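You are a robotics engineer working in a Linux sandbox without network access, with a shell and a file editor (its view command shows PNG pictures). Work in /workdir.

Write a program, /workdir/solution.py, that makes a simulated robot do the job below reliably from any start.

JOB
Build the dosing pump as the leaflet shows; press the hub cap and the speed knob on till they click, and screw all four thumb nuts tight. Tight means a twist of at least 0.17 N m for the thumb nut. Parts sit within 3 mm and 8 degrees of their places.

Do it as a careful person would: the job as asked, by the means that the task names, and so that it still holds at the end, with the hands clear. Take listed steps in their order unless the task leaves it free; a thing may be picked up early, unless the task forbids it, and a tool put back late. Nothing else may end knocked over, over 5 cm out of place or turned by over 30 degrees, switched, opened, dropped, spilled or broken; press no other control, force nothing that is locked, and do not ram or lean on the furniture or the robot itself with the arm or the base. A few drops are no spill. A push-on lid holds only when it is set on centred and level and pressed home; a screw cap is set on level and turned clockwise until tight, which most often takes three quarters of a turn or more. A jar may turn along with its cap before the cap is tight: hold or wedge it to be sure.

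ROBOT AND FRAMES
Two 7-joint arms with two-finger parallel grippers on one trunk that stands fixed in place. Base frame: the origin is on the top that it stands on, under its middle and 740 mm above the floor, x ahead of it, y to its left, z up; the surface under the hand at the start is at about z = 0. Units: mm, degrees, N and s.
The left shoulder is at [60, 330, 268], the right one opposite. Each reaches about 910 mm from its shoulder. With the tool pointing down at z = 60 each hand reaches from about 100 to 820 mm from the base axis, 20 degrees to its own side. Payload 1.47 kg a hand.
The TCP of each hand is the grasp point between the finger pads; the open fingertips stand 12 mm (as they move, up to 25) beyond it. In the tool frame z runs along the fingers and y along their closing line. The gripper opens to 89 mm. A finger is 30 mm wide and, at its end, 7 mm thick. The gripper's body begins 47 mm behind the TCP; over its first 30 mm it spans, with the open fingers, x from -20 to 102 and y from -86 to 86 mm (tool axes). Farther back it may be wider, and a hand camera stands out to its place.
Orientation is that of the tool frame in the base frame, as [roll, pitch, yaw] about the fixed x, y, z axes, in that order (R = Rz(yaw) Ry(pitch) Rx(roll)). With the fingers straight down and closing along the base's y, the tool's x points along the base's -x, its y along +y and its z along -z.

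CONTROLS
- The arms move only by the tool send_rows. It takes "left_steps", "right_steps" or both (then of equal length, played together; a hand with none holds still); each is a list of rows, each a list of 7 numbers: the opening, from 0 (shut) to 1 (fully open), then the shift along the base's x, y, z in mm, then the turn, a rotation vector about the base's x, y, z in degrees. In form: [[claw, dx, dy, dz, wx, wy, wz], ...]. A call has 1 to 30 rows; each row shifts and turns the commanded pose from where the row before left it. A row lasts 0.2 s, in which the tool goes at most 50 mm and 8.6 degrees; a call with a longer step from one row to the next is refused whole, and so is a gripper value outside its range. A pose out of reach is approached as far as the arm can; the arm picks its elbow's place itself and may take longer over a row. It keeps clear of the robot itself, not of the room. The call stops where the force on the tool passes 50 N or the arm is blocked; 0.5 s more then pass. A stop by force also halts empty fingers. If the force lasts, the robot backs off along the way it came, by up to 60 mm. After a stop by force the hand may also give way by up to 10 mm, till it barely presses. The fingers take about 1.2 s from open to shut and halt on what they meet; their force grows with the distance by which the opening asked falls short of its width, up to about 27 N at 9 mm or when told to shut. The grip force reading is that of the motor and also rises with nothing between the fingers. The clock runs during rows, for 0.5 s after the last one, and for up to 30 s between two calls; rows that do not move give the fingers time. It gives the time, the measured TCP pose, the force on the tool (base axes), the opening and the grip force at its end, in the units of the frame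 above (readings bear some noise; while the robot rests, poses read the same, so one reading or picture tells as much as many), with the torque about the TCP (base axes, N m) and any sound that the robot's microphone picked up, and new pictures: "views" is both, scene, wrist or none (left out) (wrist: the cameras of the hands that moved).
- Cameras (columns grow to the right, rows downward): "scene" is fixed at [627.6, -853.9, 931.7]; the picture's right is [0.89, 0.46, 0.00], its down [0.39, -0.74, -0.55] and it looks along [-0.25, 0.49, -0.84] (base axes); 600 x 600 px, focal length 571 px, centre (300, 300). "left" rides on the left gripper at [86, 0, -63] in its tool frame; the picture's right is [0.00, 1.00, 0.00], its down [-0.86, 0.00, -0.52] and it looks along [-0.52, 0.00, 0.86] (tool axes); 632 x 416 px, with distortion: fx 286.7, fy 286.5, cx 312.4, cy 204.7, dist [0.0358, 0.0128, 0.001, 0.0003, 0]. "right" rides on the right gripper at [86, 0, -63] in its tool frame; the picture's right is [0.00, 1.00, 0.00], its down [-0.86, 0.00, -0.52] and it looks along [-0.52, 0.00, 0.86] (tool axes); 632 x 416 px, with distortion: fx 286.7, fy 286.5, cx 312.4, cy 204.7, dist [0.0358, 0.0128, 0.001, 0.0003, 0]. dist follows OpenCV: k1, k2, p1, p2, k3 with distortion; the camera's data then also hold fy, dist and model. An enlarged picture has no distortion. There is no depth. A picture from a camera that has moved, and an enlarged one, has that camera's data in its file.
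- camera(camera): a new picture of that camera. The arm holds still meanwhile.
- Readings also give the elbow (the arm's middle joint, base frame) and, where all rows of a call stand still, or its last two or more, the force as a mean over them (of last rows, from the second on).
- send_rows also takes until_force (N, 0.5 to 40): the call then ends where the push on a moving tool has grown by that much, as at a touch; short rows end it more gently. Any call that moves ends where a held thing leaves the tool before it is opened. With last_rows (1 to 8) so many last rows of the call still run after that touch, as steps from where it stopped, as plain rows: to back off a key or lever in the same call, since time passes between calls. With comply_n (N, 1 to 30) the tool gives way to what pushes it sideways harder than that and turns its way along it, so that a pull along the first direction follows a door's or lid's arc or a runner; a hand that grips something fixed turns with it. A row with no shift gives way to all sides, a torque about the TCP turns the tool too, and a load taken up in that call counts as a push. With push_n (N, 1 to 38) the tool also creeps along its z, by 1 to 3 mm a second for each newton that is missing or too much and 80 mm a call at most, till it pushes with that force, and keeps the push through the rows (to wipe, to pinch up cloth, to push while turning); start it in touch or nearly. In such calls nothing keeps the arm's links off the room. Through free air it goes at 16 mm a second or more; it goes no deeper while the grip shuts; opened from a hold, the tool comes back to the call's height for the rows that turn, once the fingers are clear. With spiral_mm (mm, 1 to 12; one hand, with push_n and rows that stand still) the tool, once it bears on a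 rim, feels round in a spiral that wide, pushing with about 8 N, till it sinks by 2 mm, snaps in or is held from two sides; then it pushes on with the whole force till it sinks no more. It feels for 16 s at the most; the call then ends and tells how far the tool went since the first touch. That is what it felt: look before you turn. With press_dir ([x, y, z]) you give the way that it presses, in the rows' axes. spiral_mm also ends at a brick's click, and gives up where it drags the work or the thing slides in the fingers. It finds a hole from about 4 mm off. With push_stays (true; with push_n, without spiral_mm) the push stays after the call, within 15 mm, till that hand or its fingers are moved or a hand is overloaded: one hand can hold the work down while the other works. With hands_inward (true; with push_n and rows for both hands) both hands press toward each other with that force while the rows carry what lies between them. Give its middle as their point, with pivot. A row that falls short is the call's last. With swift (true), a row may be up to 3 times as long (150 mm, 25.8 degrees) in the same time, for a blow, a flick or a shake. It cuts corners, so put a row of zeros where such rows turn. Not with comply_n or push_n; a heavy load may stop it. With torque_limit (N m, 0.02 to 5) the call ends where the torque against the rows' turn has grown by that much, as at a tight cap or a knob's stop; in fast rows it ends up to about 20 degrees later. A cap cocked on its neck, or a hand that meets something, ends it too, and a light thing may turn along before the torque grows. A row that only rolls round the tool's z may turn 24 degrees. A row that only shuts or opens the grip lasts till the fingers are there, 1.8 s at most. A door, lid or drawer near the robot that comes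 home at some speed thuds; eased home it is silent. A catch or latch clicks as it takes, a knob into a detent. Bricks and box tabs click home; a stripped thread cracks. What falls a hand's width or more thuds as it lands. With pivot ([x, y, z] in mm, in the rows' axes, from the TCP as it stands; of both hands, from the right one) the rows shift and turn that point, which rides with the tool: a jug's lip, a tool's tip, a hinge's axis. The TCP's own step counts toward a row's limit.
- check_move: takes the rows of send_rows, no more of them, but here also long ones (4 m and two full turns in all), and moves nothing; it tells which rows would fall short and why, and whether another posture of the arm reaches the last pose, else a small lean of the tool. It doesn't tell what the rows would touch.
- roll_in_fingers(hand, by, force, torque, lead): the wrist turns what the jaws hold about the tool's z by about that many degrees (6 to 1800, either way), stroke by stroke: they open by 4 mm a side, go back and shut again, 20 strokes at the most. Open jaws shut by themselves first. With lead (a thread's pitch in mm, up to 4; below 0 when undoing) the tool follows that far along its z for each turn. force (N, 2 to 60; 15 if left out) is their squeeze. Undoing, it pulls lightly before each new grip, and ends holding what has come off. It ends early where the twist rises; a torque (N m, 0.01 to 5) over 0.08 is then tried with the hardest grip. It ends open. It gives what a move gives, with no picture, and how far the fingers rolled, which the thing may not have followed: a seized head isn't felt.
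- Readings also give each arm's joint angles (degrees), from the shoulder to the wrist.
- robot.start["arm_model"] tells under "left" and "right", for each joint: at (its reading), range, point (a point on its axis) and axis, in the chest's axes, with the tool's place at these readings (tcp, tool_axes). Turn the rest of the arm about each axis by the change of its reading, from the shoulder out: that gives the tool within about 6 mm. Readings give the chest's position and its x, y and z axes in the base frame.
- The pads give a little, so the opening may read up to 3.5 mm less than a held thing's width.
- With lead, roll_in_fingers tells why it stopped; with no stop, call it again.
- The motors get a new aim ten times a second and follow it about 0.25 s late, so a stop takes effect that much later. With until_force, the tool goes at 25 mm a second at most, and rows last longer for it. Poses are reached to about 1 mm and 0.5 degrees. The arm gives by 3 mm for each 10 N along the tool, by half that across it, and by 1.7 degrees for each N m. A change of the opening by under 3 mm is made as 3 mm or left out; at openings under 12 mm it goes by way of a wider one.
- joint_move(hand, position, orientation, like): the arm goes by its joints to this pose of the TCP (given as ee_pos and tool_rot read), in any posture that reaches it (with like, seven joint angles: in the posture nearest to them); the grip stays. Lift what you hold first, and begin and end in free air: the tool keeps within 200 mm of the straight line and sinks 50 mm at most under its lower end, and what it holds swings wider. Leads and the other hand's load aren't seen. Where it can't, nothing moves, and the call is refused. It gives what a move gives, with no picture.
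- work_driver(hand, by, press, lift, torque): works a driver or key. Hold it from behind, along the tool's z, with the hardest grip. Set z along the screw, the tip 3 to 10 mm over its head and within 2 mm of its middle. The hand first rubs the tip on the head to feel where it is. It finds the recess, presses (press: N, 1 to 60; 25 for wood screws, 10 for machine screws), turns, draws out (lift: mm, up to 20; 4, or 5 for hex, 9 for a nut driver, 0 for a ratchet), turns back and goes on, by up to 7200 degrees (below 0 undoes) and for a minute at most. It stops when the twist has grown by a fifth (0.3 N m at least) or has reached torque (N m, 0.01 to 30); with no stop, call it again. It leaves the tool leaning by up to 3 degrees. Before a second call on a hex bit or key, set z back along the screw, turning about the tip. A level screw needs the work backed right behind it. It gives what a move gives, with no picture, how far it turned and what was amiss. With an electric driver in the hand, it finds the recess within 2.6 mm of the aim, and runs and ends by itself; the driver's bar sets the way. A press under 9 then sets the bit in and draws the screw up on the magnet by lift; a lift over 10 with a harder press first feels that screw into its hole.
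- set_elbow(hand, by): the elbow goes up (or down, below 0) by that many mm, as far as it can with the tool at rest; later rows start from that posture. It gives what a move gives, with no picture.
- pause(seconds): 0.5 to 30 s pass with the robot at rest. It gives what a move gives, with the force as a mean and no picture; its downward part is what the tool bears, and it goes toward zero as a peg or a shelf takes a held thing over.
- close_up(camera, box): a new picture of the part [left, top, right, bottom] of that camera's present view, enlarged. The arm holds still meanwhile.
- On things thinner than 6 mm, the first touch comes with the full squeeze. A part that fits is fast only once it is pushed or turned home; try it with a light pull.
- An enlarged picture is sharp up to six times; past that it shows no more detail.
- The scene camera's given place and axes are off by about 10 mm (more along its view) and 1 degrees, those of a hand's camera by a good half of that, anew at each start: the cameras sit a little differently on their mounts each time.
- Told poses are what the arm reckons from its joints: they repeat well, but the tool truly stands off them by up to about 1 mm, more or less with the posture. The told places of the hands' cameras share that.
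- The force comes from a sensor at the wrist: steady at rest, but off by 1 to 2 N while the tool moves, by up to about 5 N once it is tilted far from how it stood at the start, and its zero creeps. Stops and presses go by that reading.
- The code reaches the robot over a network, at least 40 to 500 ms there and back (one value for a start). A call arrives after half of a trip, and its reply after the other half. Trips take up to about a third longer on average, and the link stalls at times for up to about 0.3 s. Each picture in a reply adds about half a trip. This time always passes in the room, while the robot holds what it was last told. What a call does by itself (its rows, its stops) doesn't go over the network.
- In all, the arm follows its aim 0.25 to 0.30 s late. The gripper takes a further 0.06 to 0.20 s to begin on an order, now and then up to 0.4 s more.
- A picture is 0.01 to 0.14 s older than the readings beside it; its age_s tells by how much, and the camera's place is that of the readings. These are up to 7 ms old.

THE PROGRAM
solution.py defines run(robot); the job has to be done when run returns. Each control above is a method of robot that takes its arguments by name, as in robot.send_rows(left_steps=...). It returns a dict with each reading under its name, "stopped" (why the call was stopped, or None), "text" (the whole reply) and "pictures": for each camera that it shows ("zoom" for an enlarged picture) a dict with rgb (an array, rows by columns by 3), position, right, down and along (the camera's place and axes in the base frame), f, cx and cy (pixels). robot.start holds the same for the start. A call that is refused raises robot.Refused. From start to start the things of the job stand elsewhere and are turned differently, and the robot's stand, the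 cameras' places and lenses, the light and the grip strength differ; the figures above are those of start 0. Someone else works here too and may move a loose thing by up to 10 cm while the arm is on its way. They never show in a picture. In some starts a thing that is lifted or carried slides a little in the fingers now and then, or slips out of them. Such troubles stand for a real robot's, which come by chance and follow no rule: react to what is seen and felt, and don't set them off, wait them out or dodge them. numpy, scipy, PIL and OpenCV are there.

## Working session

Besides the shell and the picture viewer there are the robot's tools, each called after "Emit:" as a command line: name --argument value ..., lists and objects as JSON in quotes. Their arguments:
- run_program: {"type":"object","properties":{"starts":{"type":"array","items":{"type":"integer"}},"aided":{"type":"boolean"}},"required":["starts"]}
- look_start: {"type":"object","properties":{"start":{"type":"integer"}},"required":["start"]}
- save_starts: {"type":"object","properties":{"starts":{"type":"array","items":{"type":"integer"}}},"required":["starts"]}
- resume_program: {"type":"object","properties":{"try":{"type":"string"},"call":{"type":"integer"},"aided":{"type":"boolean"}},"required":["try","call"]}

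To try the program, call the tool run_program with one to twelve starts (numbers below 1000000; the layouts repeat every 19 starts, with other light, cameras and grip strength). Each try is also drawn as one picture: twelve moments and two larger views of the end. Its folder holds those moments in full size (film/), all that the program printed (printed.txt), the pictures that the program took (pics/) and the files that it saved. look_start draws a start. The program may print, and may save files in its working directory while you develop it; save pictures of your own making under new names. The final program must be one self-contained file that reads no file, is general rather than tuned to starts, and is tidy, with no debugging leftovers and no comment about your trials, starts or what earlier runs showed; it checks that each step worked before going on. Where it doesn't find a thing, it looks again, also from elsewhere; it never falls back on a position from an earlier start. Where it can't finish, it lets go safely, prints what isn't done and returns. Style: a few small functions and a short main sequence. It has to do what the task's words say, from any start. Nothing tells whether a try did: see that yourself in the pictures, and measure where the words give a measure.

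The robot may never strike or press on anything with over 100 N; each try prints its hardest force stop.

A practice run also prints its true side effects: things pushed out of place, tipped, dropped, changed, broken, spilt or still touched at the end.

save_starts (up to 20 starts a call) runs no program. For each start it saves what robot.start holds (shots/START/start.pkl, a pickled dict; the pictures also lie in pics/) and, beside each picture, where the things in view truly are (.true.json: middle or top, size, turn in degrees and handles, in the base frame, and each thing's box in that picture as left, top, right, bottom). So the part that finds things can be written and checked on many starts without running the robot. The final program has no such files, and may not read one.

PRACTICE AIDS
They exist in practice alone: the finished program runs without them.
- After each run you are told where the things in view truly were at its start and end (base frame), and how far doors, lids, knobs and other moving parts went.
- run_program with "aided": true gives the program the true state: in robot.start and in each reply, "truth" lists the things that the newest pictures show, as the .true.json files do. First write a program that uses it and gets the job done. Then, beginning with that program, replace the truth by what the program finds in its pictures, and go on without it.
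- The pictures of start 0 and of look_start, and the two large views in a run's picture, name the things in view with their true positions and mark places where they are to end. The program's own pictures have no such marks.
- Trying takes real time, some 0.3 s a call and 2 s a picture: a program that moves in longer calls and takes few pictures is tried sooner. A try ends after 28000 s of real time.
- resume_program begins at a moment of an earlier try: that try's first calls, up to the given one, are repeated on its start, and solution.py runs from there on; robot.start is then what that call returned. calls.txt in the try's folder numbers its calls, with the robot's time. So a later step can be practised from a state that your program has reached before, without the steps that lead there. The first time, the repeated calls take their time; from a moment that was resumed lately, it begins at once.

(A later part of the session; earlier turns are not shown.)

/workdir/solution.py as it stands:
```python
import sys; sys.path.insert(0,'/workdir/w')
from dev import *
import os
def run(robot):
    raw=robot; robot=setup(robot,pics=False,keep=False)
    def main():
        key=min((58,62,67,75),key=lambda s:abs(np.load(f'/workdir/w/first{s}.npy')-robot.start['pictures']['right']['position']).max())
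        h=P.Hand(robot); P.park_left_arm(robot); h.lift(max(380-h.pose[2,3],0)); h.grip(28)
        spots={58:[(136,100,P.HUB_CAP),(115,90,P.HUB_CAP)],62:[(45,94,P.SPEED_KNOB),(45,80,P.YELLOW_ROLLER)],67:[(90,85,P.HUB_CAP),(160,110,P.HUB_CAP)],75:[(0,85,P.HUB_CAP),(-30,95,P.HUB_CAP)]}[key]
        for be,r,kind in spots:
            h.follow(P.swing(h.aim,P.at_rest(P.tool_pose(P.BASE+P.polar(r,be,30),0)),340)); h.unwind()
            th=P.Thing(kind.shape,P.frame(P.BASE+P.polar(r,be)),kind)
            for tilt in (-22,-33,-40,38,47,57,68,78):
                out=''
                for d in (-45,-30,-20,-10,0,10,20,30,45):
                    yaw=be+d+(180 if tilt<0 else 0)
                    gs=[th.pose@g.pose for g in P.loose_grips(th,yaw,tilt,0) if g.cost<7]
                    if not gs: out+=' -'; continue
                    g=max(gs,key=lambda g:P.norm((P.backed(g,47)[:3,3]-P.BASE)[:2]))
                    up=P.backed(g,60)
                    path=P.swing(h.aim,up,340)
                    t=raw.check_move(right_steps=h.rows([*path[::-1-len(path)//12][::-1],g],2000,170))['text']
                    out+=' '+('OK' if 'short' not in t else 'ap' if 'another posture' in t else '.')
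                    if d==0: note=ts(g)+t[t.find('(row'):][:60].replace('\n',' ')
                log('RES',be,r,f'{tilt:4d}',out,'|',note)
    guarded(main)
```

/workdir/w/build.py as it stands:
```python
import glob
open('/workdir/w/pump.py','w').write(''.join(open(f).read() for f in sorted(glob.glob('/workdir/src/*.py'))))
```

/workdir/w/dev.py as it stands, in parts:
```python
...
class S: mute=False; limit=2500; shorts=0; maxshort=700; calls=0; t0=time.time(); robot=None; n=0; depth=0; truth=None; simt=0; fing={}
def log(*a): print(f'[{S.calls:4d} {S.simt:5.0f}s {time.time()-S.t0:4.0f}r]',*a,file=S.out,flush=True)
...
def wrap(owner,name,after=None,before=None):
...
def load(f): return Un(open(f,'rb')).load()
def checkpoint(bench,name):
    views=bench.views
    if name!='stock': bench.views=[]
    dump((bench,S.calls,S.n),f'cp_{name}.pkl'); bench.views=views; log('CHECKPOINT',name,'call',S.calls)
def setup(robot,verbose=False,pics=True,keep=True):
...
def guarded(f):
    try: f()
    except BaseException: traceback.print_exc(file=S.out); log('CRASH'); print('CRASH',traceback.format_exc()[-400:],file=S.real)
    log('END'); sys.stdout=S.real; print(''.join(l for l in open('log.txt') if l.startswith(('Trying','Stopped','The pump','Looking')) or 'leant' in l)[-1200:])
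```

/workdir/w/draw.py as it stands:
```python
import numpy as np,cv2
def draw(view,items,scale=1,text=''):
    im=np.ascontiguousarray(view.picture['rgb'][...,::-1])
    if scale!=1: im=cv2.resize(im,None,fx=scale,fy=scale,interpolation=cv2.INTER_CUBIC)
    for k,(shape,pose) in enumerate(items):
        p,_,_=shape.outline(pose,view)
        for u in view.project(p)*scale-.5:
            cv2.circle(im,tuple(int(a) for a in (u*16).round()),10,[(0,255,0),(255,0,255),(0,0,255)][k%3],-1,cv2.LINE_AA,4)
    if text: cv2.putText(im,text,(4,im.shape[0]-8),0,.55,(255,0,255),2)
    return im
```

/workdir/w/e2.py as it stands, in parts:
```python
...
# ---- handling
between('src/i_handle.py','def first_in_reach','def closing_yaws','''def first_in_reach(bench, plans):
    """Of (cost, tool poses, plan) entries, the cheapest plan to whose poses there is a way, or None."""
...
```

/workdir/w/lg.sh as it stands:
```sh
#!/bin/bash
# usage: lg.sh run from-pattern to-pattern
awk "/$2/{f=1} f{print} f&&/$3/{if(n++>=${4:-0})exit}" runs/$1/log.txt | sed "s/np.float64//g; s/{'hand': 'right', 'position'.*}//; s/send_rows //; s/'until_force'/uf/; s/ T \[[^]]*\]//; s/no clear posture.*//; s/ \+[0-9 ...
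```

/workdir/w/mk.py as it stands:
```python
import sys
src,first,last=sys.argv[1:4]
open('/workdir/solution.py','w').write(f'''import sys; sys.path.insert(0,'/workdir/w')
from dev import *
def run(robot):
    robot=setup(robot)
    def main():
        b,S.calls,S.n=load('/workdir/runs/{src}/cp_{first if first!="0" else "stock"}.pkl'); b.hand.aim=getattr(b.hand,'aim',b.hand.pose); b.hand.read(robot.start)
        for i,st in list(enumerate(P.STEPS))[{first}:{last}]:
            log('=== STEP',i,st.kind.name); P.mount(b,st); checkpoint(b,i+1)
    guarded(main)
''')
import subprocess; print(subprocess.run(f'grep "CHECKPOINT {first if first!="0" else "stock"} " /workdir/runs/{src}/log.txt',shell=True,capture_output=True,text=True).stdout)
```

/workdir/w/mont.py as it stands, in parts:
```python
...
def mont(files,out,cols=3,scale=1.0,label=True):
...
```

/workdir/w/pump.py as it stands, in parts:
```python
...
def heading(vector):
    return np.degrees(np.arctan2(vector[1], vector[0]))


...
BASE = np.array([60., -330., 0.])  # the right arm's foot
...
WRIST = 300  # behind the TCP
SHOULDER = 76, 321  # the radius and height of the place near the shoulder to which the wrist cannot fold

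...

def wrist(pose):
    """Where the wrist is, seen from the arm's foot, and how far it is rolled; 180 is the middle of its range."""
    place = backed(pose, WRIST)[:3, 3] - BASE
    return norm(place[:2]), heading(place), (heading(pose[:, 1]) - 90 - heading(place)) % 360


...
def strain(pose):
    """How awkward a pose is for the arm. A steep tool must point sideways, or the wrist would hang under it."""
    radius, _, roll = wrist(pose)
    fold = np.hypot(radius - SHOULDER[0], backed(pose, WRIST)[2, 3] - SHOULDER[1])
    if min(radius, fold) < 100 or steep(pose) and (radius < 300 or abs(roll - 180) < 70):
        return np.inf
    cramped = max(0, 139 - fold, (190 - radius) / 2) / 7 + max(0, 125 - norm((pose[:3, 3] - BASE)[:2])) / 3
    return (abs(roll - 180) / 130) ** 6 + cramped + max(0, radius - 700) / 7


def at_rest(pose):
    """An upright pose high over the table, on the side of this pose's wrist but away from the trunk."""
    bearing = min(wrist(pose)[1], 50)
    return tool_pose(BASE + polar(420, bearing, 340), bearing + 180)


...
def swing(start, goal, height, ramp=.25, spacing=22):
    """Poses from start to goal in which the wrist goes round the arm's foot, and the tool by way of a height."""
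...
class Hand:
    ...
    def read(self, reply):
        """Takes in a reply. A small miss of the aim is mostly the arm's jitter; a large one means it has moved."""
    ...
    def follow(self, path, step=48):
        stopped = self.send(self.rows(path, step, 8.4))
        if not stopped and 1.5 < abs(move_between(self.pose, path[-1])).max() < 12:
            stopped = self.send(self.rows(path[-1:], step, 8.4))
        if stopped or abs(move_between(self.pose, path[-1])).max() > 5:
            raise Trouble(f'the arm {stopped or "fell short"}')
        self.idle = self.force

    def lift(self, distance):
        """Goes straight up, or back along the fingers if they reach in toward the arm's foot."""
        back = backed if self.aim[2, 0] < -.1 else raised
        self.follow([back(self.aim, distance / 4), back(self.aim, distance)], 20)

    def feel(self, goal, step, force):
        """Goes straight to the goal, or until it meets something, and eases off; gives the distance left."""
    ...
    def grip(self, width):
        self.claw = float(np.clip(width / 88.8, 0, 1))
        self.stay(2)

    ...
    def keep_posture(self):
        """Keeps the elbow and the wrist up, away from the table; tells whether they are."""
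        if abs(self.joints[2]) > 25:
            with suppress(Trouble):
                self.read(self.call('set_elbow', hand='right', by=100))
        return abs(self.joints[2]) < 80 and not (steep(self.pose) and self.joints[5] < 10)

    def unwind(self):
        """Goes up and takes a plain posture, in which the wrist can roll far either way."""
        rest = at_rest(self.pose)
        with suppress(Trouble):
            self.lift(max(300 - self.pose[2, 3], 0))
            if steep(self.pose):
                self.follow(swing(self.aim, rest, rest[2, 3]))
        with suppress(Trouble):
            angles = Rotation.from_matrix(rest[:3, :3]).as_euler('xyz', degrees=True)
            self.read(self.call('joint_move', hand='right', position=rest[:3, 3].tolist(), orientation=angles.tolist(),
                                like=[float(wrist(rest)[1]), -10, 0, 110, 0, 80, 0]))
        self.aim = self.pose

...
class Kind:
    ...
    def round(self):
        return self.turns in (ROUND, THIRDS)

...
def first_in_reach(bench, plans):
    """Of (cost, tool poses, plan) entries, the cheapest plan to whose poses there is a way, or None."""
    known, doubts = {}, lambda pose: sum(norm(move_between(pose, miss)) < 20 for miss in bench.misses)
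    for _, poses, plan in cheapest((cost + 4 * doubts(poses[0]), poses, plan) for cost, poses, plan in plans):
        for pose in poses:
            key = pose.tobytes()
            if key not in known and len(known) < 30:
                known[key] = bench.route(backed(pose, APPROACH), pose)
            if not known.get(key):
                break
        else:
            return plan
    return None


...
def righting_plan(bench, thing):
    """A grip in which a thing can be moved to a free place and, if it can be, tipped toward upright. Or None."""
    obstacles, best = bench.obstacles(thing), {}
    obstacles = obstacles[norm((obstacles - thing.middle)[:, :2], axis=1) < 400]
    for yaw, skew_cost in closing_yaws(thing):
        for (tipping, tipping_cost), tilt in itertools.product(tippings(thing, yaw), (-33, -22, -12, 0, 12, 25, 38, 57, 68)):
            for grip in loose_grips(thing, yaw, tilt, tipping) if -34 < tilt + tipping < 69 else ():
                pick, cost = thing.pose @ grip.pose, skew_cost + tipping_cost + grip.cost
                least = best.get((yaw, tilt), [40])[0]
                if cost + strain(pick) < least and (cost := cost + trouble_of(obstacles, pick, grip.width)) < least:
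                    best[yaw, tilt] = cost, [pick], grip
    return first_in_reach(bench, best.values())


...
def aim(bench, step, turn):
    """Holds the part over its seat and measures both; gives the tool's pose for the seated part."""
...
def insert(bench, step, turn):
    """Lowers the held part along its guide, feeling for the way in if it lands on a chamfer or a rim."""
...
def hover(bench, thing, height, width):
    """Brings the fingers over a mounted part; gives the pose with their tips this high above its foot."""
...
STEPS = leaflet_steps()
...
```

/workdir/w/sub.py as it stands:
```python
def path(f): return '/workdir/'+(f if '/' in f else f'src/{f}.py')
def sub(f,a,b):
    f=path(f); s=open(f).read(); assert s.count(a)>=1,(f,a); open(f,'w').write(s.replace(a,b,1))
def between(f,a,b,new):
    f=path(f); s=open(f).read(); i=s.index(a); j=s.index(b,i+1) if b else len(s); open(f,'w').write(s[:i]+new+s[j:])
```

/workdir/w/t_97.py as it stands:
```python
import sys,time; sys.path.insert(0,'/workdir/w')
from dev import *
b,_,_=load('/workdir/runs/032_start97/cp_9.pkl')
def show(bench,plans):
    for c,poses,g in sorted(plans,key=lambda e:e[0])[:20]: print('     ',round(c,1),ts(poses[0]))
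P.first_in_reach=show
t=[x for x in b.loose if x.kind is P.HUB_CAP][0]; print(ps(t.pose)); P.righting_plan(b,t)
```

```bash
cd /workdir/w && python3 - <<'E'
from sub import *
between('e_hand','    def unwind','        with suppress(Trouble):\n            angles','''    def unwind(self):
        """Goes up and takes a plain posture, in which the wrist can roll far either way."""
        rest = at_rest(self.pose)
        with suppress(Trouble):
            self.lift(max(300 - self.pose[2, 3], 0))
        with suppress(Trouble):
            if self.pose[2, 3] > 180:
                self.follow(swing(self.aim, rest, rest[2, 3])[::-2][::-1])
''')
sub('e_hand',"back = backed if self.aim[2, 0] < -.1 else raised","back = backed if self.aim[2, 0] < -.1 and from_foot(self.aim) < 300 else raised")
sub('e_hand',"max(0, 125 - norm((pose[:3, 3] - BASE)[:2])) / 3","max(0, CLOSE - from_foot(pose)) / 3")
sub('e_hand','def wrist(pose):','''def from_foot(pose):
    return norm((pose[:3, 3] - BASE)[:2])


def wrist(pose):''')
sub('e_hand','SHOULDER = 76','CLOSE = 125  # nearer than this to its own foot, the arm barely lets the hand come\nSHOULDER = 76')
sub('i_handle','''                least = best.get((yaw, tilt), [40])[0]
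''','''                sort = yaw, tilt, min(from_foot(pick), CLOSE) // 3
                least = best.get(sort, [40])[0]
''')
sub('i_handle','best[yaw, tilt] = cost','best[sort] = cost')
sub('i_handle','len(known) < 30','len(known) < 60')
E
python3 build.py; sed -i 's/\[:20\]/[:45]/' t_97.py; python3 t_97.py; cd ..; python3 w/mk.py 032_start97 9 10
```

```text
(-11.8,-261.2,0.4 y-0.1 l0.0)
      11.0 (-15.5,-254.8,30.8 roll173 tilt-22.0 wr217)
      11.1 (-16.6,-252.9,30.8 roll173 tilt-22.0 wr219)
      11.2 (-17.1,-256.0,30.8 roll179 tilt-22.0 wr219)
      11.3 (-14.5,-256.6,30.8 roll173 tilt-22.0 wr215)
      11.3 (-14.9,-255.9,31.1 roll174 tilt-33.0 wr266)
      11.3 (-18.6,-254.4,30.8 roll179 tilt-22.0 wr221)
      11.5 (-16.2,-256.9,31.1 roll180 tilt-33.0 wr269)
      11.5 (-14.3,-251.9,30.8 roll166 tilt-22.0 wr213)
      11.5 (-15.6,-257.5,30.8 roll179 tilt-22.0 wr217)
      12.0 (-19.2,-257.0,31.1 roll185 tilt-33.0 wr270)
      12.0 (-13.7,-258.0,31.1 roll174 tilt-33.0 wr264)
      12.1 (-14.9,-249.9,30.8 roll166 tilt-22.0 wr215)
      12.1 (-13.2,-256.1,30.8 roll166 tilt-22.0 wr209)
      12.2 (-20.1,-252.9,30.8 roll179 tilt-22.0 wr224)
      12.4 (-14.5,-258.6,31.1 roll180 tilt-33.0 wr267)
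      12.7 (-17.3,-251.8,31.1 roll174 tilt-33.0 wr271)
      12.7 (-22.0,-255.4,30.8 roll186 tilt-22.0 wr222)
      12.8 (-21.3,-255.8,31.1 roll185 tilt-33.0 wr272)
      13.0 (-12.3,-260.4,30.8 roll172 tilt-22.0 wr211)
      13.1 (-12.5,-260.5,30.8 roll179 tilt-22.0 wr213)
      13.2 (-19.5,-253.5,31.1 roll180 tilt-33.0 wr274)
      13.3 (-8.7,-255.9,31.1 roll153 tilt-33.0 wr216)
      13.3 (-18.8,-249.2,30.8 roll173 tilt-22.0 wr224)
      13.5 (-13.0,-259.1,32.8 roll174 tilt-33.0 wr263)
      13.6 (-12.1,-260.3,30.8 roll165 tilt-22.0 wr205)
      13.7 (-12.8,-260.3,31.1 roll180 tilt-33.0 wr264)
      13.7 (-15.4,-247.8,30.8 roll166 tilt-22.0 wr218)
      13.9 (-23.9,-254.3,30.8 roll186 tilt-22.0 wr224)
      14.0 (-15.1,-259.4,31.1 roll185 tilt-33.0 wr265)
      14.4 (-11.2,-262.2,30.8 roll172 tilt-22.0 wr209)
      14.9 (-24.6,-257.8,25.2 roll7 tilt68.0 wr382)
      14.9 (-11.5,-262.4,30.8 roll165 tilt-22.0 wr203)
      15.0 (-11.0,-262.1,30.8 roll179 tilt-22.0 wr211)
      15.1 (-23.3,-254.6,25.2 roll3 tilt68.0 wr389)
      15.1 (-24.9,-253.7,25.9 roll3 tilt68.0 wr391)
      15.6 (-11.1,-261.9,31.1 roll180 tilt-33.0 wr262)
      15.6 (-11.3,-262.1,31.1 roll174 tilt-33.0 wr259)
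      15.6 (-28.2,-256.9,26.7 roll7 tilt68.0 wr385)
      15.7 (-25.6,-257.5,28.1 roll8 tilt57.0 wr356)
      15.7 (-25.1,-261.2,25.2 roll11 tilt68.0 wr370)
      15.7 (-18.3,-257.5,30.8 roll186 tilt-22.0 wr218)
      15.8 (-22.4,-250.6,29.5 roll179 tilt-12.0 wr177)
      15.9 (-6.3,-251.8,31.1 roll154 tilt-33.0 wr220)
      15.9 (-22.5,-250.6,25.9 roll360 tilt68.0 wr393)
      15.9 (-22.1,-258.5,28.1 roll8 tilt57.0 wr353)
[ 354   552s 1075r] CHECKPOINT 9 call 354
```

```bash
cd /workdir && cat > w/full.py <<'E'
import sys
quick='quick' in sys.argv; measure='measure' in sys.argv
open('/workdir/solution.py','w').write(f'''import sys; sys.path.insert(0,'/workdir/w')
from dev import *
def run(robot):
    robot=setup(robot); S.limit=3500; S.maxshort=1500
    if {quick}:
        for st in P.STEPS:
            if st.fasten is P.screw: st.fasten=None
    m=P.mount; t=P.take_stock
    def mount(b,st):
        i=P.STEPS.index(st); log('=== STEP',i,st.kind.name); m(b,st); checkpoint(b,i+1); S.done=i
    def stock(b): S.b=b; t(b); checkpoint(b,'stock')
    P.mount=mount; P.take_stock=stock; S.done=-1
    def main():
        P.run(robot)
        if {measure} and S.done==18:
            b=S.b; h=b.hand
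            for st in P.STEPS[14:18]:
                h.feel(P.hover(b,b.pump[st],6,25),5,6); h.grip(0); out=[]; y0=P.heading(h.pose[:,0])
                for k in range(14):
                    r=robot.send_rows(right_steps=[[0,0,0,0,0,0,-1.2]]); h.read(r); tq=r['right_wrist_torque'][2]
                    out.append((round(P.wrap(y0-P.heading(h.pose[:,0])),1),tq))
                    if abs(tq-0)>.21: break
                log('TWIST',out); h.aim=h.pose; h.grip(31); h.lift(60)
            h.unwind()
    guarded(main)
''')
E
python3 w/full.py measure
```

```text
(no output)
```

Emit:
run_program --starts '[116,118,121,123]'

```text
start 116: the program ran to its end; ended at 911 s after 505 calls; force stops 0; side effects: none; picture: runs/035_start116/film.png
truly, at the start (base frame, mm): pump motor middle [280.0, -396.0, 69.0], turned -134.0 degrees; thrust washer middle [280.0, -187.0, 22.0], turned -50.0 degrees; drive disc middle [186.0, -77.0, 25.0], turned -50.0 degrees; roller pin middle [133.0, -122.0, 22.0], turned -50.0 degrees; roller middle [185.0, -294.0, 22.0], turned -101.0 degrees; roller pin middle [165.0, -160.0, 22.0], turned -50.0 degrees; roller middle [215.0, -262.0, 22.0], turned 162.0 degrees; roller pin middle [197.0, -198.0, 22.0], turned -50.0 degrees; roller middle [238.0, 29.0, 10.0], turned 17.0 degrees; keeper disc middle [234.0, -134.0, 24.0], turned -50.0 degrees; track housing middle [491.0, -372.0, 28.0], turned 43.0 degrees; inlet fitting middle [464.0, -615.0, 15.0], turned 76.0 degrees; outlet fitting middle [776.0, -582.0, 15.0], turned 40.0 degrees; pump cover middle [659.0, -483.0, 30.0], turned -46.0 degrees; speed knob middle [139.0, 59.0, 9.0], turned 171.0 degrees; thumb nut middle [427.0, -259.0, 8.0],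 turned -24.0 degrees
truly, at the end (base frame, mm): pump motor middle [280.0, -396.0, 69.0], turned -134.0 degrees; thrust washer middle [300.0, -375.0, 64.0], turned 28.0 degrees; drive disc middle [302.0, -375.0, 70.0], turned -133.0 degrees; roller middle [282.0, -381.0, 85.0], turned -130.0 degrees; roller middle [316.0, -390.0, 85.0], turned -87.0 degrees; keeper disc middle [301.0, -375.0, 98.0], turned -134.0 degrees; track housing middle [491.0, -372.0, 28.0], turned 43.0 degrees; inlet fitting middle [464.0, -615.0, 15.0], turned 76.0 degrees; outlet fitting middle [776.0, -582.0, 15.0], turned 40.0 degrees; pump cover middle [659.0, -483.0, 30.0], turned -46.0 degrees; hub cap middle [-12.0, -260.0, 7.0], turned 131.0 degrees; speed knob middle [139.0, 59.0, 9.0], turned 171.0 degrees; thumb nut middle [427.0, -259.0, 8.0], turned -24.0 degrees; thumb nut middle [415.0, -508.0, 8.0], turned 49.0 degrees; thumb nut middle [645.0, -608.0, 20.0], turned -135.0 degrees; thumb nut middle [731.0, -414.0, 8.0], turned 161.0 degrees
Trying again, since the hub cap cannot be gripped where it lies.
Trying again, since the hub cap cannot be gripped where it lies.
Trying again, since the hub cap cannot be gripped where it lies.
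Trying again, since the hub cap cannot be gripped where it lies.
Trying again, since the hub cap cannot be gripped where it lies.
Stopped, since the hub cap cannot be gripped where it lies. Not done: hub cap, track housing, inlet fitting, outlet fitting, cover, thumb nut, thumb nut, thumb nut, thumb nut, speed knob

start 118: the program ran to its end; ended at 666 s after 366 calls; force stops 0; side effects: none; picture: runs/035_start118/film.png
truly, at the start (base frame, mm): pump motor middle [261.0, -340.0, 69.0], turned 35.0 degrees; drive disc middle [155.0, -17.0, 25.0], turned -46.0 degrees; roller middle [302.0, -15.0, 10.0], turned 16.0 degrees; roller pin middle [139.0, -102.0, 22.0], turned -46.0 degrees; roller middle [284.0, 25.0, 10.0], turned 76.0 degrees; roller pin middle [174.0, -138.0, 22.0], turned -46.0 degrees; roller middle [75.0, -216.0, 10.0], turned 63.0 degrees; keeper disc middle [207.0, -71.0, 24.0], turned -46.0 degrees; track housing middle [446.0, -232.0, 28.0], turned -38.0 degrees; inlet fitting middle [603.0, -548.0, 27.0], turned -134.0 degrees; outlet fitting middle [735.0, -585.0, 15.0], turned -135.0 degrees; pump cover middle [653.0, -438.0, 30.0], turned -46.0 degrees; hub cap middle [398.0, -140.0, 7.0], turned 66.0 degrees; speed knob middle [138.0, -254.0, 9.0], turned 48.0 degrees; thumb nut middle [694.0, -602.0, 8.0], turned 128.0 degrees; thumb nut middle [511.0, -639.0, 8.0], turned 96.0 degrees
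truly, at the end (base frame, mm): pump motor middle [261.0, -340.0, 69.0], turned 35.0 degrees; drive disc middle [155.0, -17.0, 25.0], turned -46.0 degrees; roller pin middle [105.0, -65.0, 22.0], turned -46.0 degrees; roller middle [302.0, -15.0, 10.0], turned 16.0 degrees; roller pin middle [139.0, -102.0, 22.0], turned -46.0 degrees; roller middle [284.0, 25.0, 10.0], turned 76.0 degrees; roller pin middle [174.0, -138.0, 22.0], turned -46.0 degrees; roller middle [75.0, -216.0, 10.0], turned 63.0 degrees; keeper disc middle [207.0, -71.0, 24.0], turned -46.0 degrees; track housing middle [446.0, -232.0, 28.0], turned -38.0 degrees; inlet fitting middle [603.0, -548.0, 27.0], turned -134.0 degrees; outlet fitting middle [735.0, -585.0, 15.0], turned -135.0 degrees; pump cover middle [653.0, -438.0, 30.0], turned -46.0 degrees; hub cap middle [398.0, -140.0, 7.0], turned 66.0 degrees; speed knob middle [138.0, -254.0, 9.0], turned 48.0 degrees; thumb nut middle [694.0, -602.0, 8.0], turned 128.0 degrees
Trying again, since the arm stopped in row 5 (right hand): the held thing left the tool; the commanded pose is now the measured one.
Stopped, since the thrust washer was not found. Not done: thrust washer, drive disc, roller pin, roller pin, roller pin, roller, roller, roller, keeper disc, hub cap, track housing, inlet fitting, outlet fitting, cover, thumb nut, thumb nut, thumb nut, thumb nut, speed knob

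start 121: the program ran to its end; ended at 2032 s after 1101 calls; force stops 0; side effects: none; picture: runs/035_start121/film.png
truly, at the start (base frame, mm): pump motor middle [387.0, -298.0, 69.0], turned 139.0 degrees; thrust washer middle [276.0, -120.0, 22.0], turned -45.0 degrees; drive disc middle [173.0, -18.0, 25.0], turned -45.0 degrees; roller pin middle [124.0, -67.0, 22.0], turned -45.0 degrees; roller pin middle [159.0, -102.0, 22.0], turned -45.0 degrees; roller pin middle [194.0, -138.0, 22.0], turned -45.0 degrees; roller middle [322.0, -69.0, 10.0], turned 2.0 degrees; keeper disc middle [226.0, -71.0, 24.0], turned -45.0 degrees; track housing middle [219.0, -385.0, 28.0], turned -107.0 degrees; inlet fitting middle [558.0, -361.0, 15.0], turned -92.0 degrees; outlet fitting middle [720.0, -407.0, 15.0], turned -42.0 degrees; pump cover middle [631.0, -461.0, 30.0], turned -44.0 degrees; hub cap middle [252.0, -1.0, 7.0], turned 144.0 degrees; speed knob middle [127.0, -264.0, 9.0], turned 162.0 degrees; thumb nut middle [668.0, -317.0, 8.0], turned 116.0 degrees; thumb nut middle [528.0, -659.0, 8.0], turned -116.0 degrees
truly, at the end (base frame, mm): pump motor middle [386.0, -299.0, 69.0], turned 139.0 degrees; thrust washer middle [409.0, -318.0, 64.0], turned -160.0 degrees; roller pin middle [395.0, -334.0, 87.0], turned 11.0 degrees; roller pin middle [430.0, -323.0, 87.0], turned -178.0 degrees; roller pin middle [403.0, -299.0, 87.0], turned -176.0 degrees; roller middle [403.0, -299.0, 85.0], turned -71.0 degrees; keeper disc middle [409.0, -319.0, 98.0], turned -101.0 degrees; track housing middle [409.0, -319.0, 90.0], turned 139.0 degrees; inlet fitting middle [462.0, -286.0, 102.0], turned 139.0 degrees; outlet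 fitting middle [435.0, -262.0, 102.0], turned 139.0 degrees; pump cover middle [408.0, -319.0, 128.0], turned -41.0 degrees; hub cap middle [409.0, -319.0, 110.0], turned -47.0 degrees; speed knob middle [127.0, -264.0, 9.0], turned 162.0 degrees; thumb nut middle [352.0, -323.0, 131.0], turned 90.0 degrees; thumb nut middle [412.0, -375.0, 137.0], turned -151.0 degrees; thumb nut middle [772.0, -541.0, 8.0], turned 18.0 degrees
Trying again, since the thrust washer has slipped out.
Trying again, since the thrust washer cannot be gripped where it lies.
Trying again, since the thrust washer cannot be gripped where it lies.
Trying again, since the roller was not gripped.
Trying again, since something is in the way of the thumb nut.
Trying again, since something is in the way of the thumb nut.
Trying again, since something is in the way of the thumb nut.
Trying again, since something is in the way of the thumb nut.
Trying again, since something is in the way of the thumb nut.
Stopped, since something is in the way of the thumb nut. Not done: thumb nut, thumb nut, speed knob

start 123: the program ran to its end; ended at 1312 s after 699 calls; force stops 0; side effects: none; picture: runs/035_start123/film.png
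truly, at the start (base frame, mm): pump motor middle [274.0, -403.0, 69.0], turned 23.0 degrees; thrust washer middle [276.0, -120.0, 22.0], turned -45.0 degrees; drive disc middle [173.0, -18.0, 25.0], turned -45.0 degrees; roller pin middle [124.0, -67.0, 22.0], turned -45.0 degrees; roller middle [280.0, 7.0, 10.0], turned -24.0 degrees; roller pin middle [159.0, -103.0, 22.0], turned -45.0 degrees; roller middle [313.0, -44.0, 10.0], turned -134.0 degrees; roller pin middle [194.0, -138.0, 22.0], turned -45.0 degrees; roller middle [85.0, -195.0, 10.0], turned -81.0 degrees; keeper disc middle [226.0, -71.0, 24.0], turned -45.0 degrees; track housing middle [510.0, -320.0, 28.0], turned 71.0 degrees; inlet fitting middle [722.0, -569.0, 15.0], turned 26.0 degrees; outlet fitting middle [781.0, -479.0, 9.0], turned -63.0 degrees; pump cover middle [635.0, -458.0, 30.0], turned -45.0 degrees; hub cap middle [263.0, 64.0, 7.0], turned 13.0 degrees; speed knob middle [375.0, -124.0, 9.0], turned -127.0 degrees
truly, at the end (base frame, mm): pump motor middle [274.0, -403.0, 69.0], turned 23.0 degrees; thrust washer middle [247.0, -415.0, 64.0], turned 9.0 degrees; drive disc middle [246.0, -415.0, 70.0], turned 141.0 degrees; roller pin middle [239.0, -396.0, 87.0], turned -128.0 degrees; roller middle [239.0, -396.0, 85.0], turned -135.0 degrees; roller pin middle [234.0, -432.0, 87.0], turned -53.0 degrees; roller middle [234.0, -432.0, 85.0], turned -127.0 degrees; roller pin middle [267.0, -418.0, 87.0], turned -126.0 degrees; roller middle [267.0, -418.0, 85.0], turned -128.0 degrees; keeper disc middle [246.0, -415.0, 98.0], turned 143.0 degrees; track housing middle [247.0, -415.0, 90.0], turned 23.0 degrees; inlet fitting middle [254.0, -477.0, 102.0], turned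 23.0 degrees; outlet fitting middle [287.0, -463.0, 102.0], turned 23.0 degrees; pump cover middle [247.0, -415.0, 128.0], turned -67.0 degrees; hub cap middle [246.0, -415.0, 110.0], turned -83.0 degrees; speed knob middle [375.0, -124.0, 9.0], turned -127.0 degrees
Trying again, since the pump is not where it was.
Trying again, since the pump is not where it was.
Trying again, since the pump is not where it was.
Trying again, since the pump is not where it was.
Trying again, since the pump is not where it was.
Stopped, since the pump is not where it was. Not done: thumb nut, thumb nut, speed knob
```

```bash
cd /workdir; W=200 w/lg.sh 035_start116 "STEP 9" "Trying" | head -50; echo; W=220 w/lg.sh 035_start118 "STEP 0" "END" | grep -v "fit#" | head -70
```

```text
[ 344   598s] === STEP 9 hub cap
[ 344   598s] direct hub cap (-11.9,-260.5,-0.1 y-0.2 l0.0) None
[ 345   598s]   check: (row 17: the arm would meet the robot's body; short by 15.0 mm and 3.0 degrees; 
[ 346   598s]   check: (row 19: the arm would meet the robot's body; short by 25.0 mm and 0.0 degrees; 
[ 347   598s]   check: (row 17: the arm would meet the robot's body; short by 19.0 mm and 3.0 degrees; 
[ 348   598s]   check: (row 17: the arm would meet the robot's body; short by 10.0 mm and 2.0 degrees; 
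[ 349   598s]   check: (row 19: the arm would meet the robot's body; short by 24.0 mm and 0.0 degrees; 
[ 350   598s]   check: (row 17: the arm would meet the robot's body; short by 13.0 mm and 2.0 degrees; 
[ 351   598s]   check: (row 22: the arm would meet the robot's body; short by 29.0 mm and 0.0 degrees; 
[ 352   598s]   check: (row 24: the arm would meet the robot's body; short by 27.0 mm and 0.0 degrees; 
[ 353   598s]   check: (row 25: the arm would meet the robot's body; short by 27.0 mm and 0.0 degrees; 
[ 354   598s]   check: (row 26: the arm would meet the robot's body; short by 27.0 mm and 0.0 degrees; 
[ 355   598s]   check: (row 18: the arm would meet the robot's body; short by 25.0 mm and 6.0 degrees; 
[ 356   598s]   check: (row 19: the arm would meet the robot's body; short by 23.0 mm and 0.0 degrees; 
[ 357   598s]   check: (row 18: the arm would meet the robot's body; short by 28.0 mm and 6.0 degrees; 
[ 358   598s]   check: (row 24: the arm would meet the robot's body; short by 24.0 mm and 0.0 degrees; 
[ 359   598s]   check: (row 25: the arm would meet the robot's body; short by 24.0 mm and 0.0 degrees; 
[ 360   598s]   check: (row 24: the arm would meet the robot's body; short by 24.0 mm and 0.0 degrees; 
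[ 360   598s] righting hub cap (-11.9,-260.5,-0.1 y-0.2 l0.0) None
Trying again, since the hub cap cannot be gripped where it lies.

[ 126   255s] === STEP 0 thrust washer
[ 128   255s] direct thrust washer (255.3,-121.9,21.6 y0.0 l0.0) ('pick', '(255.3,-121.9,45.6 roll253 tilt-0.0 wr285)', 'turn', 180)
[ 131   267s]   travel -> (255.3,-122.6,105.5 roll253 tilt0.0 wr285) [ 42. -25.   5. 163.   3.  42. -75.]
[ 134   270s]   n=7 {uf: 6} [ 256.1 -121.9   46. ] w 36.8 F [0.6 0.2 1.1] 
[ 134   270s]   feel left 0.5 off goal [0.12 0.26 0.42] [-0.05  0.09 -0.05]
[ 136   274s] taken w 29.0 hold [-0.13  0.   24.19] nominal [ 0.    0.   23.97]
[ 138   276s]   n=18 {} [ 280.  -206.4  182.5] w 0.0 F [ 0.  -0.2  0.4] stopped in row 5 (right hand): the held thing left the tool; the commanded pose is now the measured one
Trying again, since the arm stopped in row 5 (right hand): the held thing left the tool; the commanded pose is now the measured one.
[ 144   286s]   joint_move n=0  [ 427.5 -125.7  340. ] w 5.9 F [0.2 0.3 0.9] J [ 29. -12.  -0. 111.  -0.  80.   0.] 
[ 146   289s]   travel -> (279.5,-206.5,118.8 roll180 tilt-0.4 wr254) [ 29. -36.  -0. 168.   0.  49.  -0.]
[ 147   289s] examine thrust washer [ 279.9  -206.4     1.61] -> None
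[ 150   295s]   set_elbow n=0 {'hand': 'right', 'by': 100} [ 209.3 -165.   227.1] w 5.9 F [0.6 0.7 0.8] J [ 52. -56.  13. 160. -10.  75.  92.] OOR: row 1
[ 150   295s]   travel -> (209.3,-165.0,227.1 roll75 tilt19.9 wr224) [ 52. -56.  13. 160. -10.  75.  92.]
[ 154   304s]   set_elbow n=0 {'hand': 'right', 'by': 100} [ 278.7 -288.6  227.7] w 5.9 F [0.1 0.1 0.7] J [ 30. -63. -31. 160.  -9.  75. -74.] 
[ 154   304s]   travel -> (278.7,-288.6,227.7 roll285 tilt19.7 wr226) [ 30. -63. -31. 160.  -9.  75. -74.]
[ 157   308s]   travel -> (254.5,-121.9,138.9 roll180 tilt-0.4 wr287) [ 37. -30.  10. 160.   7.  50.  -5.]
[ 158   308s] examine thrust washer [ 254.14 -122.17   21.61] -> None
[ 161   313s]   set_elbow n=0 {'hand': 'right', 'by': 100} [ 78.2 -96.1 138.9] w 5.9 F [0.4 0.3 1. ] J [ 82. -45.   4. 169.   3.  56.  28.] OOR: row 1
[ 161   313s]   travel -> (78.2,-96.1,138.9 roll150 tilt0.0 wr234) [ 82. -45.   4. 169.   3.  56.  28.]
[ 162   313s] examine thrust washer [ 78.03 -96.02  21.61] -> None
[ 164   319s]   travel -> (120.9,-185.0,112.3 roll180 tilt-20.1 wr260) [ 77. -39. -11. 168.  -6.  71.   6.]
[ 165   319s] examine thrust washer [ 105.6  -220.6     1.61] -> None
[ 167   324s]   travel -> (270.1,-108.1,130.4 roll180 tilt0.0 wr306) [ 66. -26. -20. 158. -11.  47.   9.]
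[ 168   324s] examine thrust washer [ 270.7  -108.8    13.61] -> None
[ 170   328s]   travel -> (220.8,-224.8,111.7 roll196 tilt-20.1 wr290) [ 62. -32. -23. 163. -18.  68.  -3.]
[ 171   328s] examine thrust washer [ 199.2  -258.3     1.61] -> None
[ 173   331s]   travel -> (169.9,-268.5,111.7 roll205 tilt-19.7 wr211) [ 62. -57. -19. 176. -22.  81. -12.]
[ 174   331s] examine thrust washer [ 158.9  -306.4     1.61] -> None
[ 176   336s]   travel -> (315.6,-119.3,130.5 roll180 tilt-0.2 wr332) [ 63. -20. -24. 153. -11.  46.   9.]
[ 177   336s] examine thrust washer [ 316.2  -119.2    13.61] -> None
[ 179   341s]   travel -> (244.3,-133.5,130.4 roll180 tilt0.1 wr269) [ 65. -35. -19. 164. -14.  50.  11.]
[ 180   341s] examine thrust washer [ 243.4  -133.5    13.61] -> None
[ 183   346s]   set_elbow n=0 {'hand': 'right', 'by': 100} [ 240.7 -246.4  112.1] w 5.9 F [0.2 0.4 1. ] J [ 48. -30. -18. 162. -15.  67.  -6.] OOR: row 1
[ 183   346s]   travel -> (240.7,-246.4,112.1 roll196 tilt-19.9 wr295) [ 48. -30. -18. 162. -15.  67.  -6.]
[ 184   346s] examine thrust washer [ 214.8  -276.5     1.61] -> None
[ 186   349s]   travel -> (195.7,-234.2,123.9 roll180 tilt-20.1 wr269) [ 48. -39. -13. 166.  -7.  73.   7.]
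[ 187   349s] examine thrust washer [ 162.8  -257.     13.61] -> None
[ 189   353s]   travel -> (189.9,-277.2,168.3 roll180 tilt-20.1 wr243) [ 38. -52. -15. 164.  -9.  87.  11.]
[ 190   353s] examine thrust washer [ 134.2  -299.9     1.61] -> None
[ 192   356s]   travel -> (245.8,-219.8,112.0 roll180 tilt-20.2 wr320) [ 47. -24. -17. 158.  -7.  65.   6.]
[ 193   356s] examine thrust washer [ 212.2  -240.1     1.61] -> None
[ 195   362s]   travel -> (108.5,-161.7,119.8 roll180 tilt-20.0 wr278) [ 73. -35.   1. 165.   1.  70.  -0.]
[ 196   362s] examine thrust washer [  97.8  -199.8     9.88] -> None
[ 199   367s]   set_elbow n=0 {'hand': 'right', 'by': 100} [ 231.9 -261.6  118.9] w 5.9 F [0.1 0.3 0.6] J [ 34. -62. -16. 178. -15.  64. -48.] OOR: row 1
[ 199   367s]   travel -> (231.9,-261.6,118.9 roll240 tilt0.0 wr185) [ 34. -62. -16. 178. -15.  64. -48.]
[ 200   367s] examine thrust washer [ 231.7  -262.2     1.61] -> None
[ 202   370s]   travel -> (207.6,-252.6,111.4 roll210 tilt-20.1 wr248) [ 41. -41.   1. 171. -11.  68. -28.]
[ 203   370s] examine thrust washer [ 197.9  -290.8     1.61] -> None
[ 205   374s]   travel -> (128.5,-199.4,112.0 roll193 tilt-19.9 wr245) [ 59. -44.  13. 171.   3.  72. -19.]
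[ 206   374s] examine thrust washer [ 125.1  -238.8     1.61] -> None
[ 208   379s]   travel -> (312.5,-235.3,118.9 roll180 tilt-0.3 wr271) [ 23. -31.  -3. 165.  -2.  47.   1.]
[ 209   379s] examine thrust washer [ 312.3  -234.9     1.61] -> None
[ 211   386s]   travel -> (16.1,-210.5,112.1 roll139 tilt-19.9 wr188) [ 67. -66.  20. 179.  29.  85.  27.]
[ 212   386s] examine thrust washer [ -15.3  -234.9     1.61] -> None
[ 215   392s]   set_elbow n=0 {'hand': 'right', 'by': 100} [ 163.1 -407.   167.5] w 5.9 F [0.3 0.1 0.8] J [-39. -54.  -4. 166.   1.  88.  13.] OOR: row 1
[ 215   392s]   travel -> (163.1,-407.0,167.5 roll171 tilt-20.1 wr229) [-39. -54.  -4. 166.   1.  88.  13.]
[ 216   392s] examine thrust washer [ 127.7  -359.7     1.61] -> None
[ 218   394s]   travel -> (149.9,-426.7,168.3 roll180 tilt-20.1 wr235) [-39. -53.  -7. 165.  -4.  87.   5.]
[ 219   394s] examine thrust washer [ 109.5  -383.1     1.61] -> None
[ 221   399s]   travel -> (267.5,-378.8,174.0 roll197 tilt-20.1 wr310) [-14. -32.   6. 154.  -3.  77. -19.]
[ 222   399s] examine thrust washer [ 229.1  -387.     63.61] -> None
[ 224   403s]   travel -> (338.8,-309.0,181.3 roll180 tilt0.0 wr280) [ -9. -37.  12. 157.   8.  60.  -7.]
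[ 225   403s] examine thrust washer [ 338.3  -309.     63.61] -> None
[ 227   406s]   travel -> (213.5,-313.7,230.4 roll191 tilt-19.8 wr253) [ -2. -50.  11. 154.   2.  95. -21.]
[ 228   406s] examine thrust washer [ 158.9  -338.9    63.61] -> None
[ 230   411s]   travel -> (212.5,-383.2,173.6 roll180 tilt-20.0 wr264) [-21. -44.   2. 161.   1.  84.  -1.]
[ 231   411s] examine thrust washer [ 175.8  -370.1    63.61] -> None
[ 233   414s]   travel -> (362.8,-330.7,181.3 roll180 tilt0.2 wr302) [-12. -31.  11. 153.   7.  58.  -6.]
[ 234   414s] examine thrust washer [ 363.   -331.1    63.61] -> None
[ 236   417s]   travel -> (321.3,-323.5,180.1 roll180 tilt0.3 wr260) [ -9. -42.  10. 160.   8.  61.  -6.]
```

View /workdir/runs/035_start118/film.png

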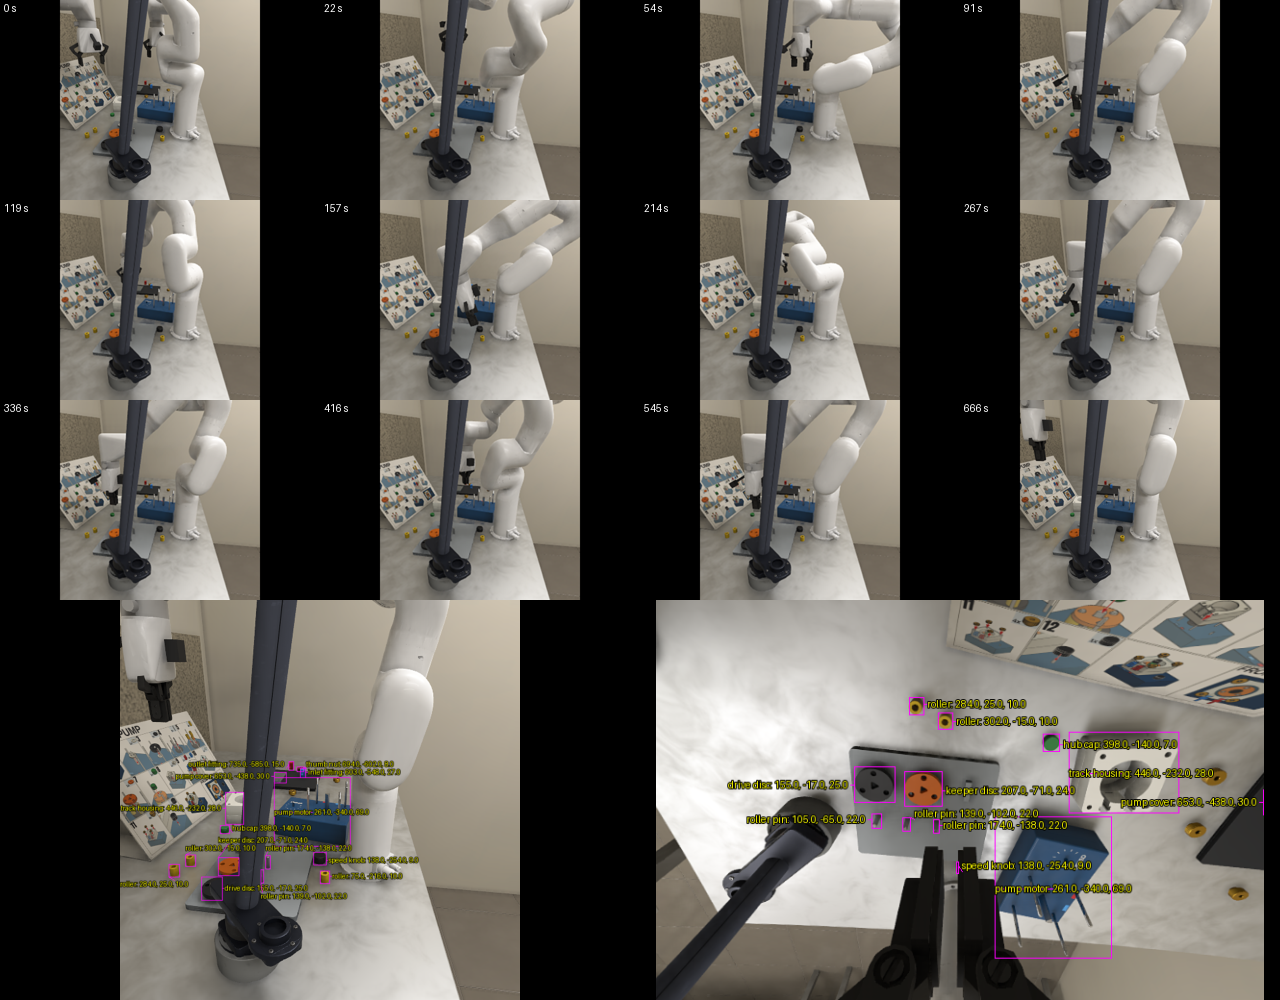

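```bash
cd /workdir && cat > w/wide.py <<'E'
import sys; sys.path.insert(0,'/workdir/w')
from dev import *
import glob,mont
d,a,b=sys.argv[1],int(sys.argv[2]),int(sys.argv[3]); allv='all' in sys.argv
ims=[]
for f in sorted(glob.glob(f'/workdir/runs/{d}/view*.pkl')):
    if a<=int(f[-8:-4])<=b:
        im=load(f)[0].picture['rgb'][...,::-1].copy()
        if im.shape[1]==632 and im.shape[0]==416 or allv:
            im=cv2.resize(im,None,fx=416/im.shape[0],fy=416/im.shape[0]); cv2.putText(im,f[-8:-4],(5,18),0,.6,(255,0,255),2); ims.append(im)
print(len(ims)); mont.mont(ims[:12],'/workdir/w/m1.png',3)
E
python3 w/wide.py 035_start118 138 330; grep -E "examine" runs/035_start118/log.txt | tail -42 | cut -c20-90 | tr '\n' ' '
```

```text
9
 examine thrust washer [ 212.2  -240.1     1.61] -> None  examine thrust washer [  97.8  -199.8     9.88] -> None  examine thrust washer [ 231.7  -262.2     1.61] -> None  examine thrust washer [ 197.9  -290.8     1.61] -> None  examine thrust washer [ 125.1  -238.8     1.61] -> None  examine thrust washer [ 312.3  -234.9     1.61] -> None  examine thrust washer [ -15.3  -234.9     1.61] -> None  examine thrust washer [ 127.7  -359.7     1.61] -> None  examine thrust washer [ 109.5  -383.1     1.61] -> None  examine thrust washer [ 229.1  -387.     63.61] -> None  examine thrust washer [ 338.3  -309.     63.61] -> None  examine thrust washer [ 158.9  -338.9    63.61] -> None  examine thrust washer [ 175.8  -370.1    63.61] -> None  examine thrust washer [ 363.   -331.1    63.61] -> None  examine thrust washer [ 321.4  -323.3    63.61] -> None  examine thrust washer [ 300.6  -240.1    63.61] -> None  examine thrust washer [ 327.9  -289.5    63.61] -> None  examine thrust washer [ 242.1  -405.2    63.61] -> None  examine thrust washer [ 155.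   -361.     63.61] -> None  examine thrust washer [ 299.3  -312.9    63.61] -> None  examine thrust washer [ 303.2  -288.2    63.61] -> None  examine thrust washer [ 254.14 -122.17   21.61] -> None  examine thrust washer [ 78.03 -96.02  21.61] -> None  examine thrust washer [ 606.1  -632.7    13.61] -> None  examine thrust washer [64.   21.2   1.61] -> None  examine thrust washer [ 490.4  -511.8    13.61] -> None  examine thrust washer [ 771.2  -474.1    13.61] -> None  examine thrust washer [165.4   38.1   13.61] -> None  examine thrust washer [ 314.9  -120.5    13.61] -> None  examine thrust washer [ 19.8  -98.4   13.61] -> None  examine thrust washer [ 654.2  -354.5    13.61] -> None  examine thrust washer [ 269.4  -110.1    13.61] -> None  examine thrust washer [ -33.5  -242.7     1.61] -> None  examine thrust washer [ -58.2  -272.6     1.61] -> None  examine thrust washer [ 326.6  -398.7     1.61] -> None  examine thrust washer [ -54.3  -250.5     1.61] -> None  examine thrust washer [ 385.1  -318.1     1.61] -> None  examine thrust washer [ -32.2  -220.6     1.61] -> None  examine thrust washer [  48.4  -151.7     1.61] -> None  examine thrust washer [ 309.7  -440.3     1.61] -> None  examine thrust washer [ -23.1  -262.2     1.61] -> None  examine thrust washer [ -47.8  -205.      1.61] -> None 
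```

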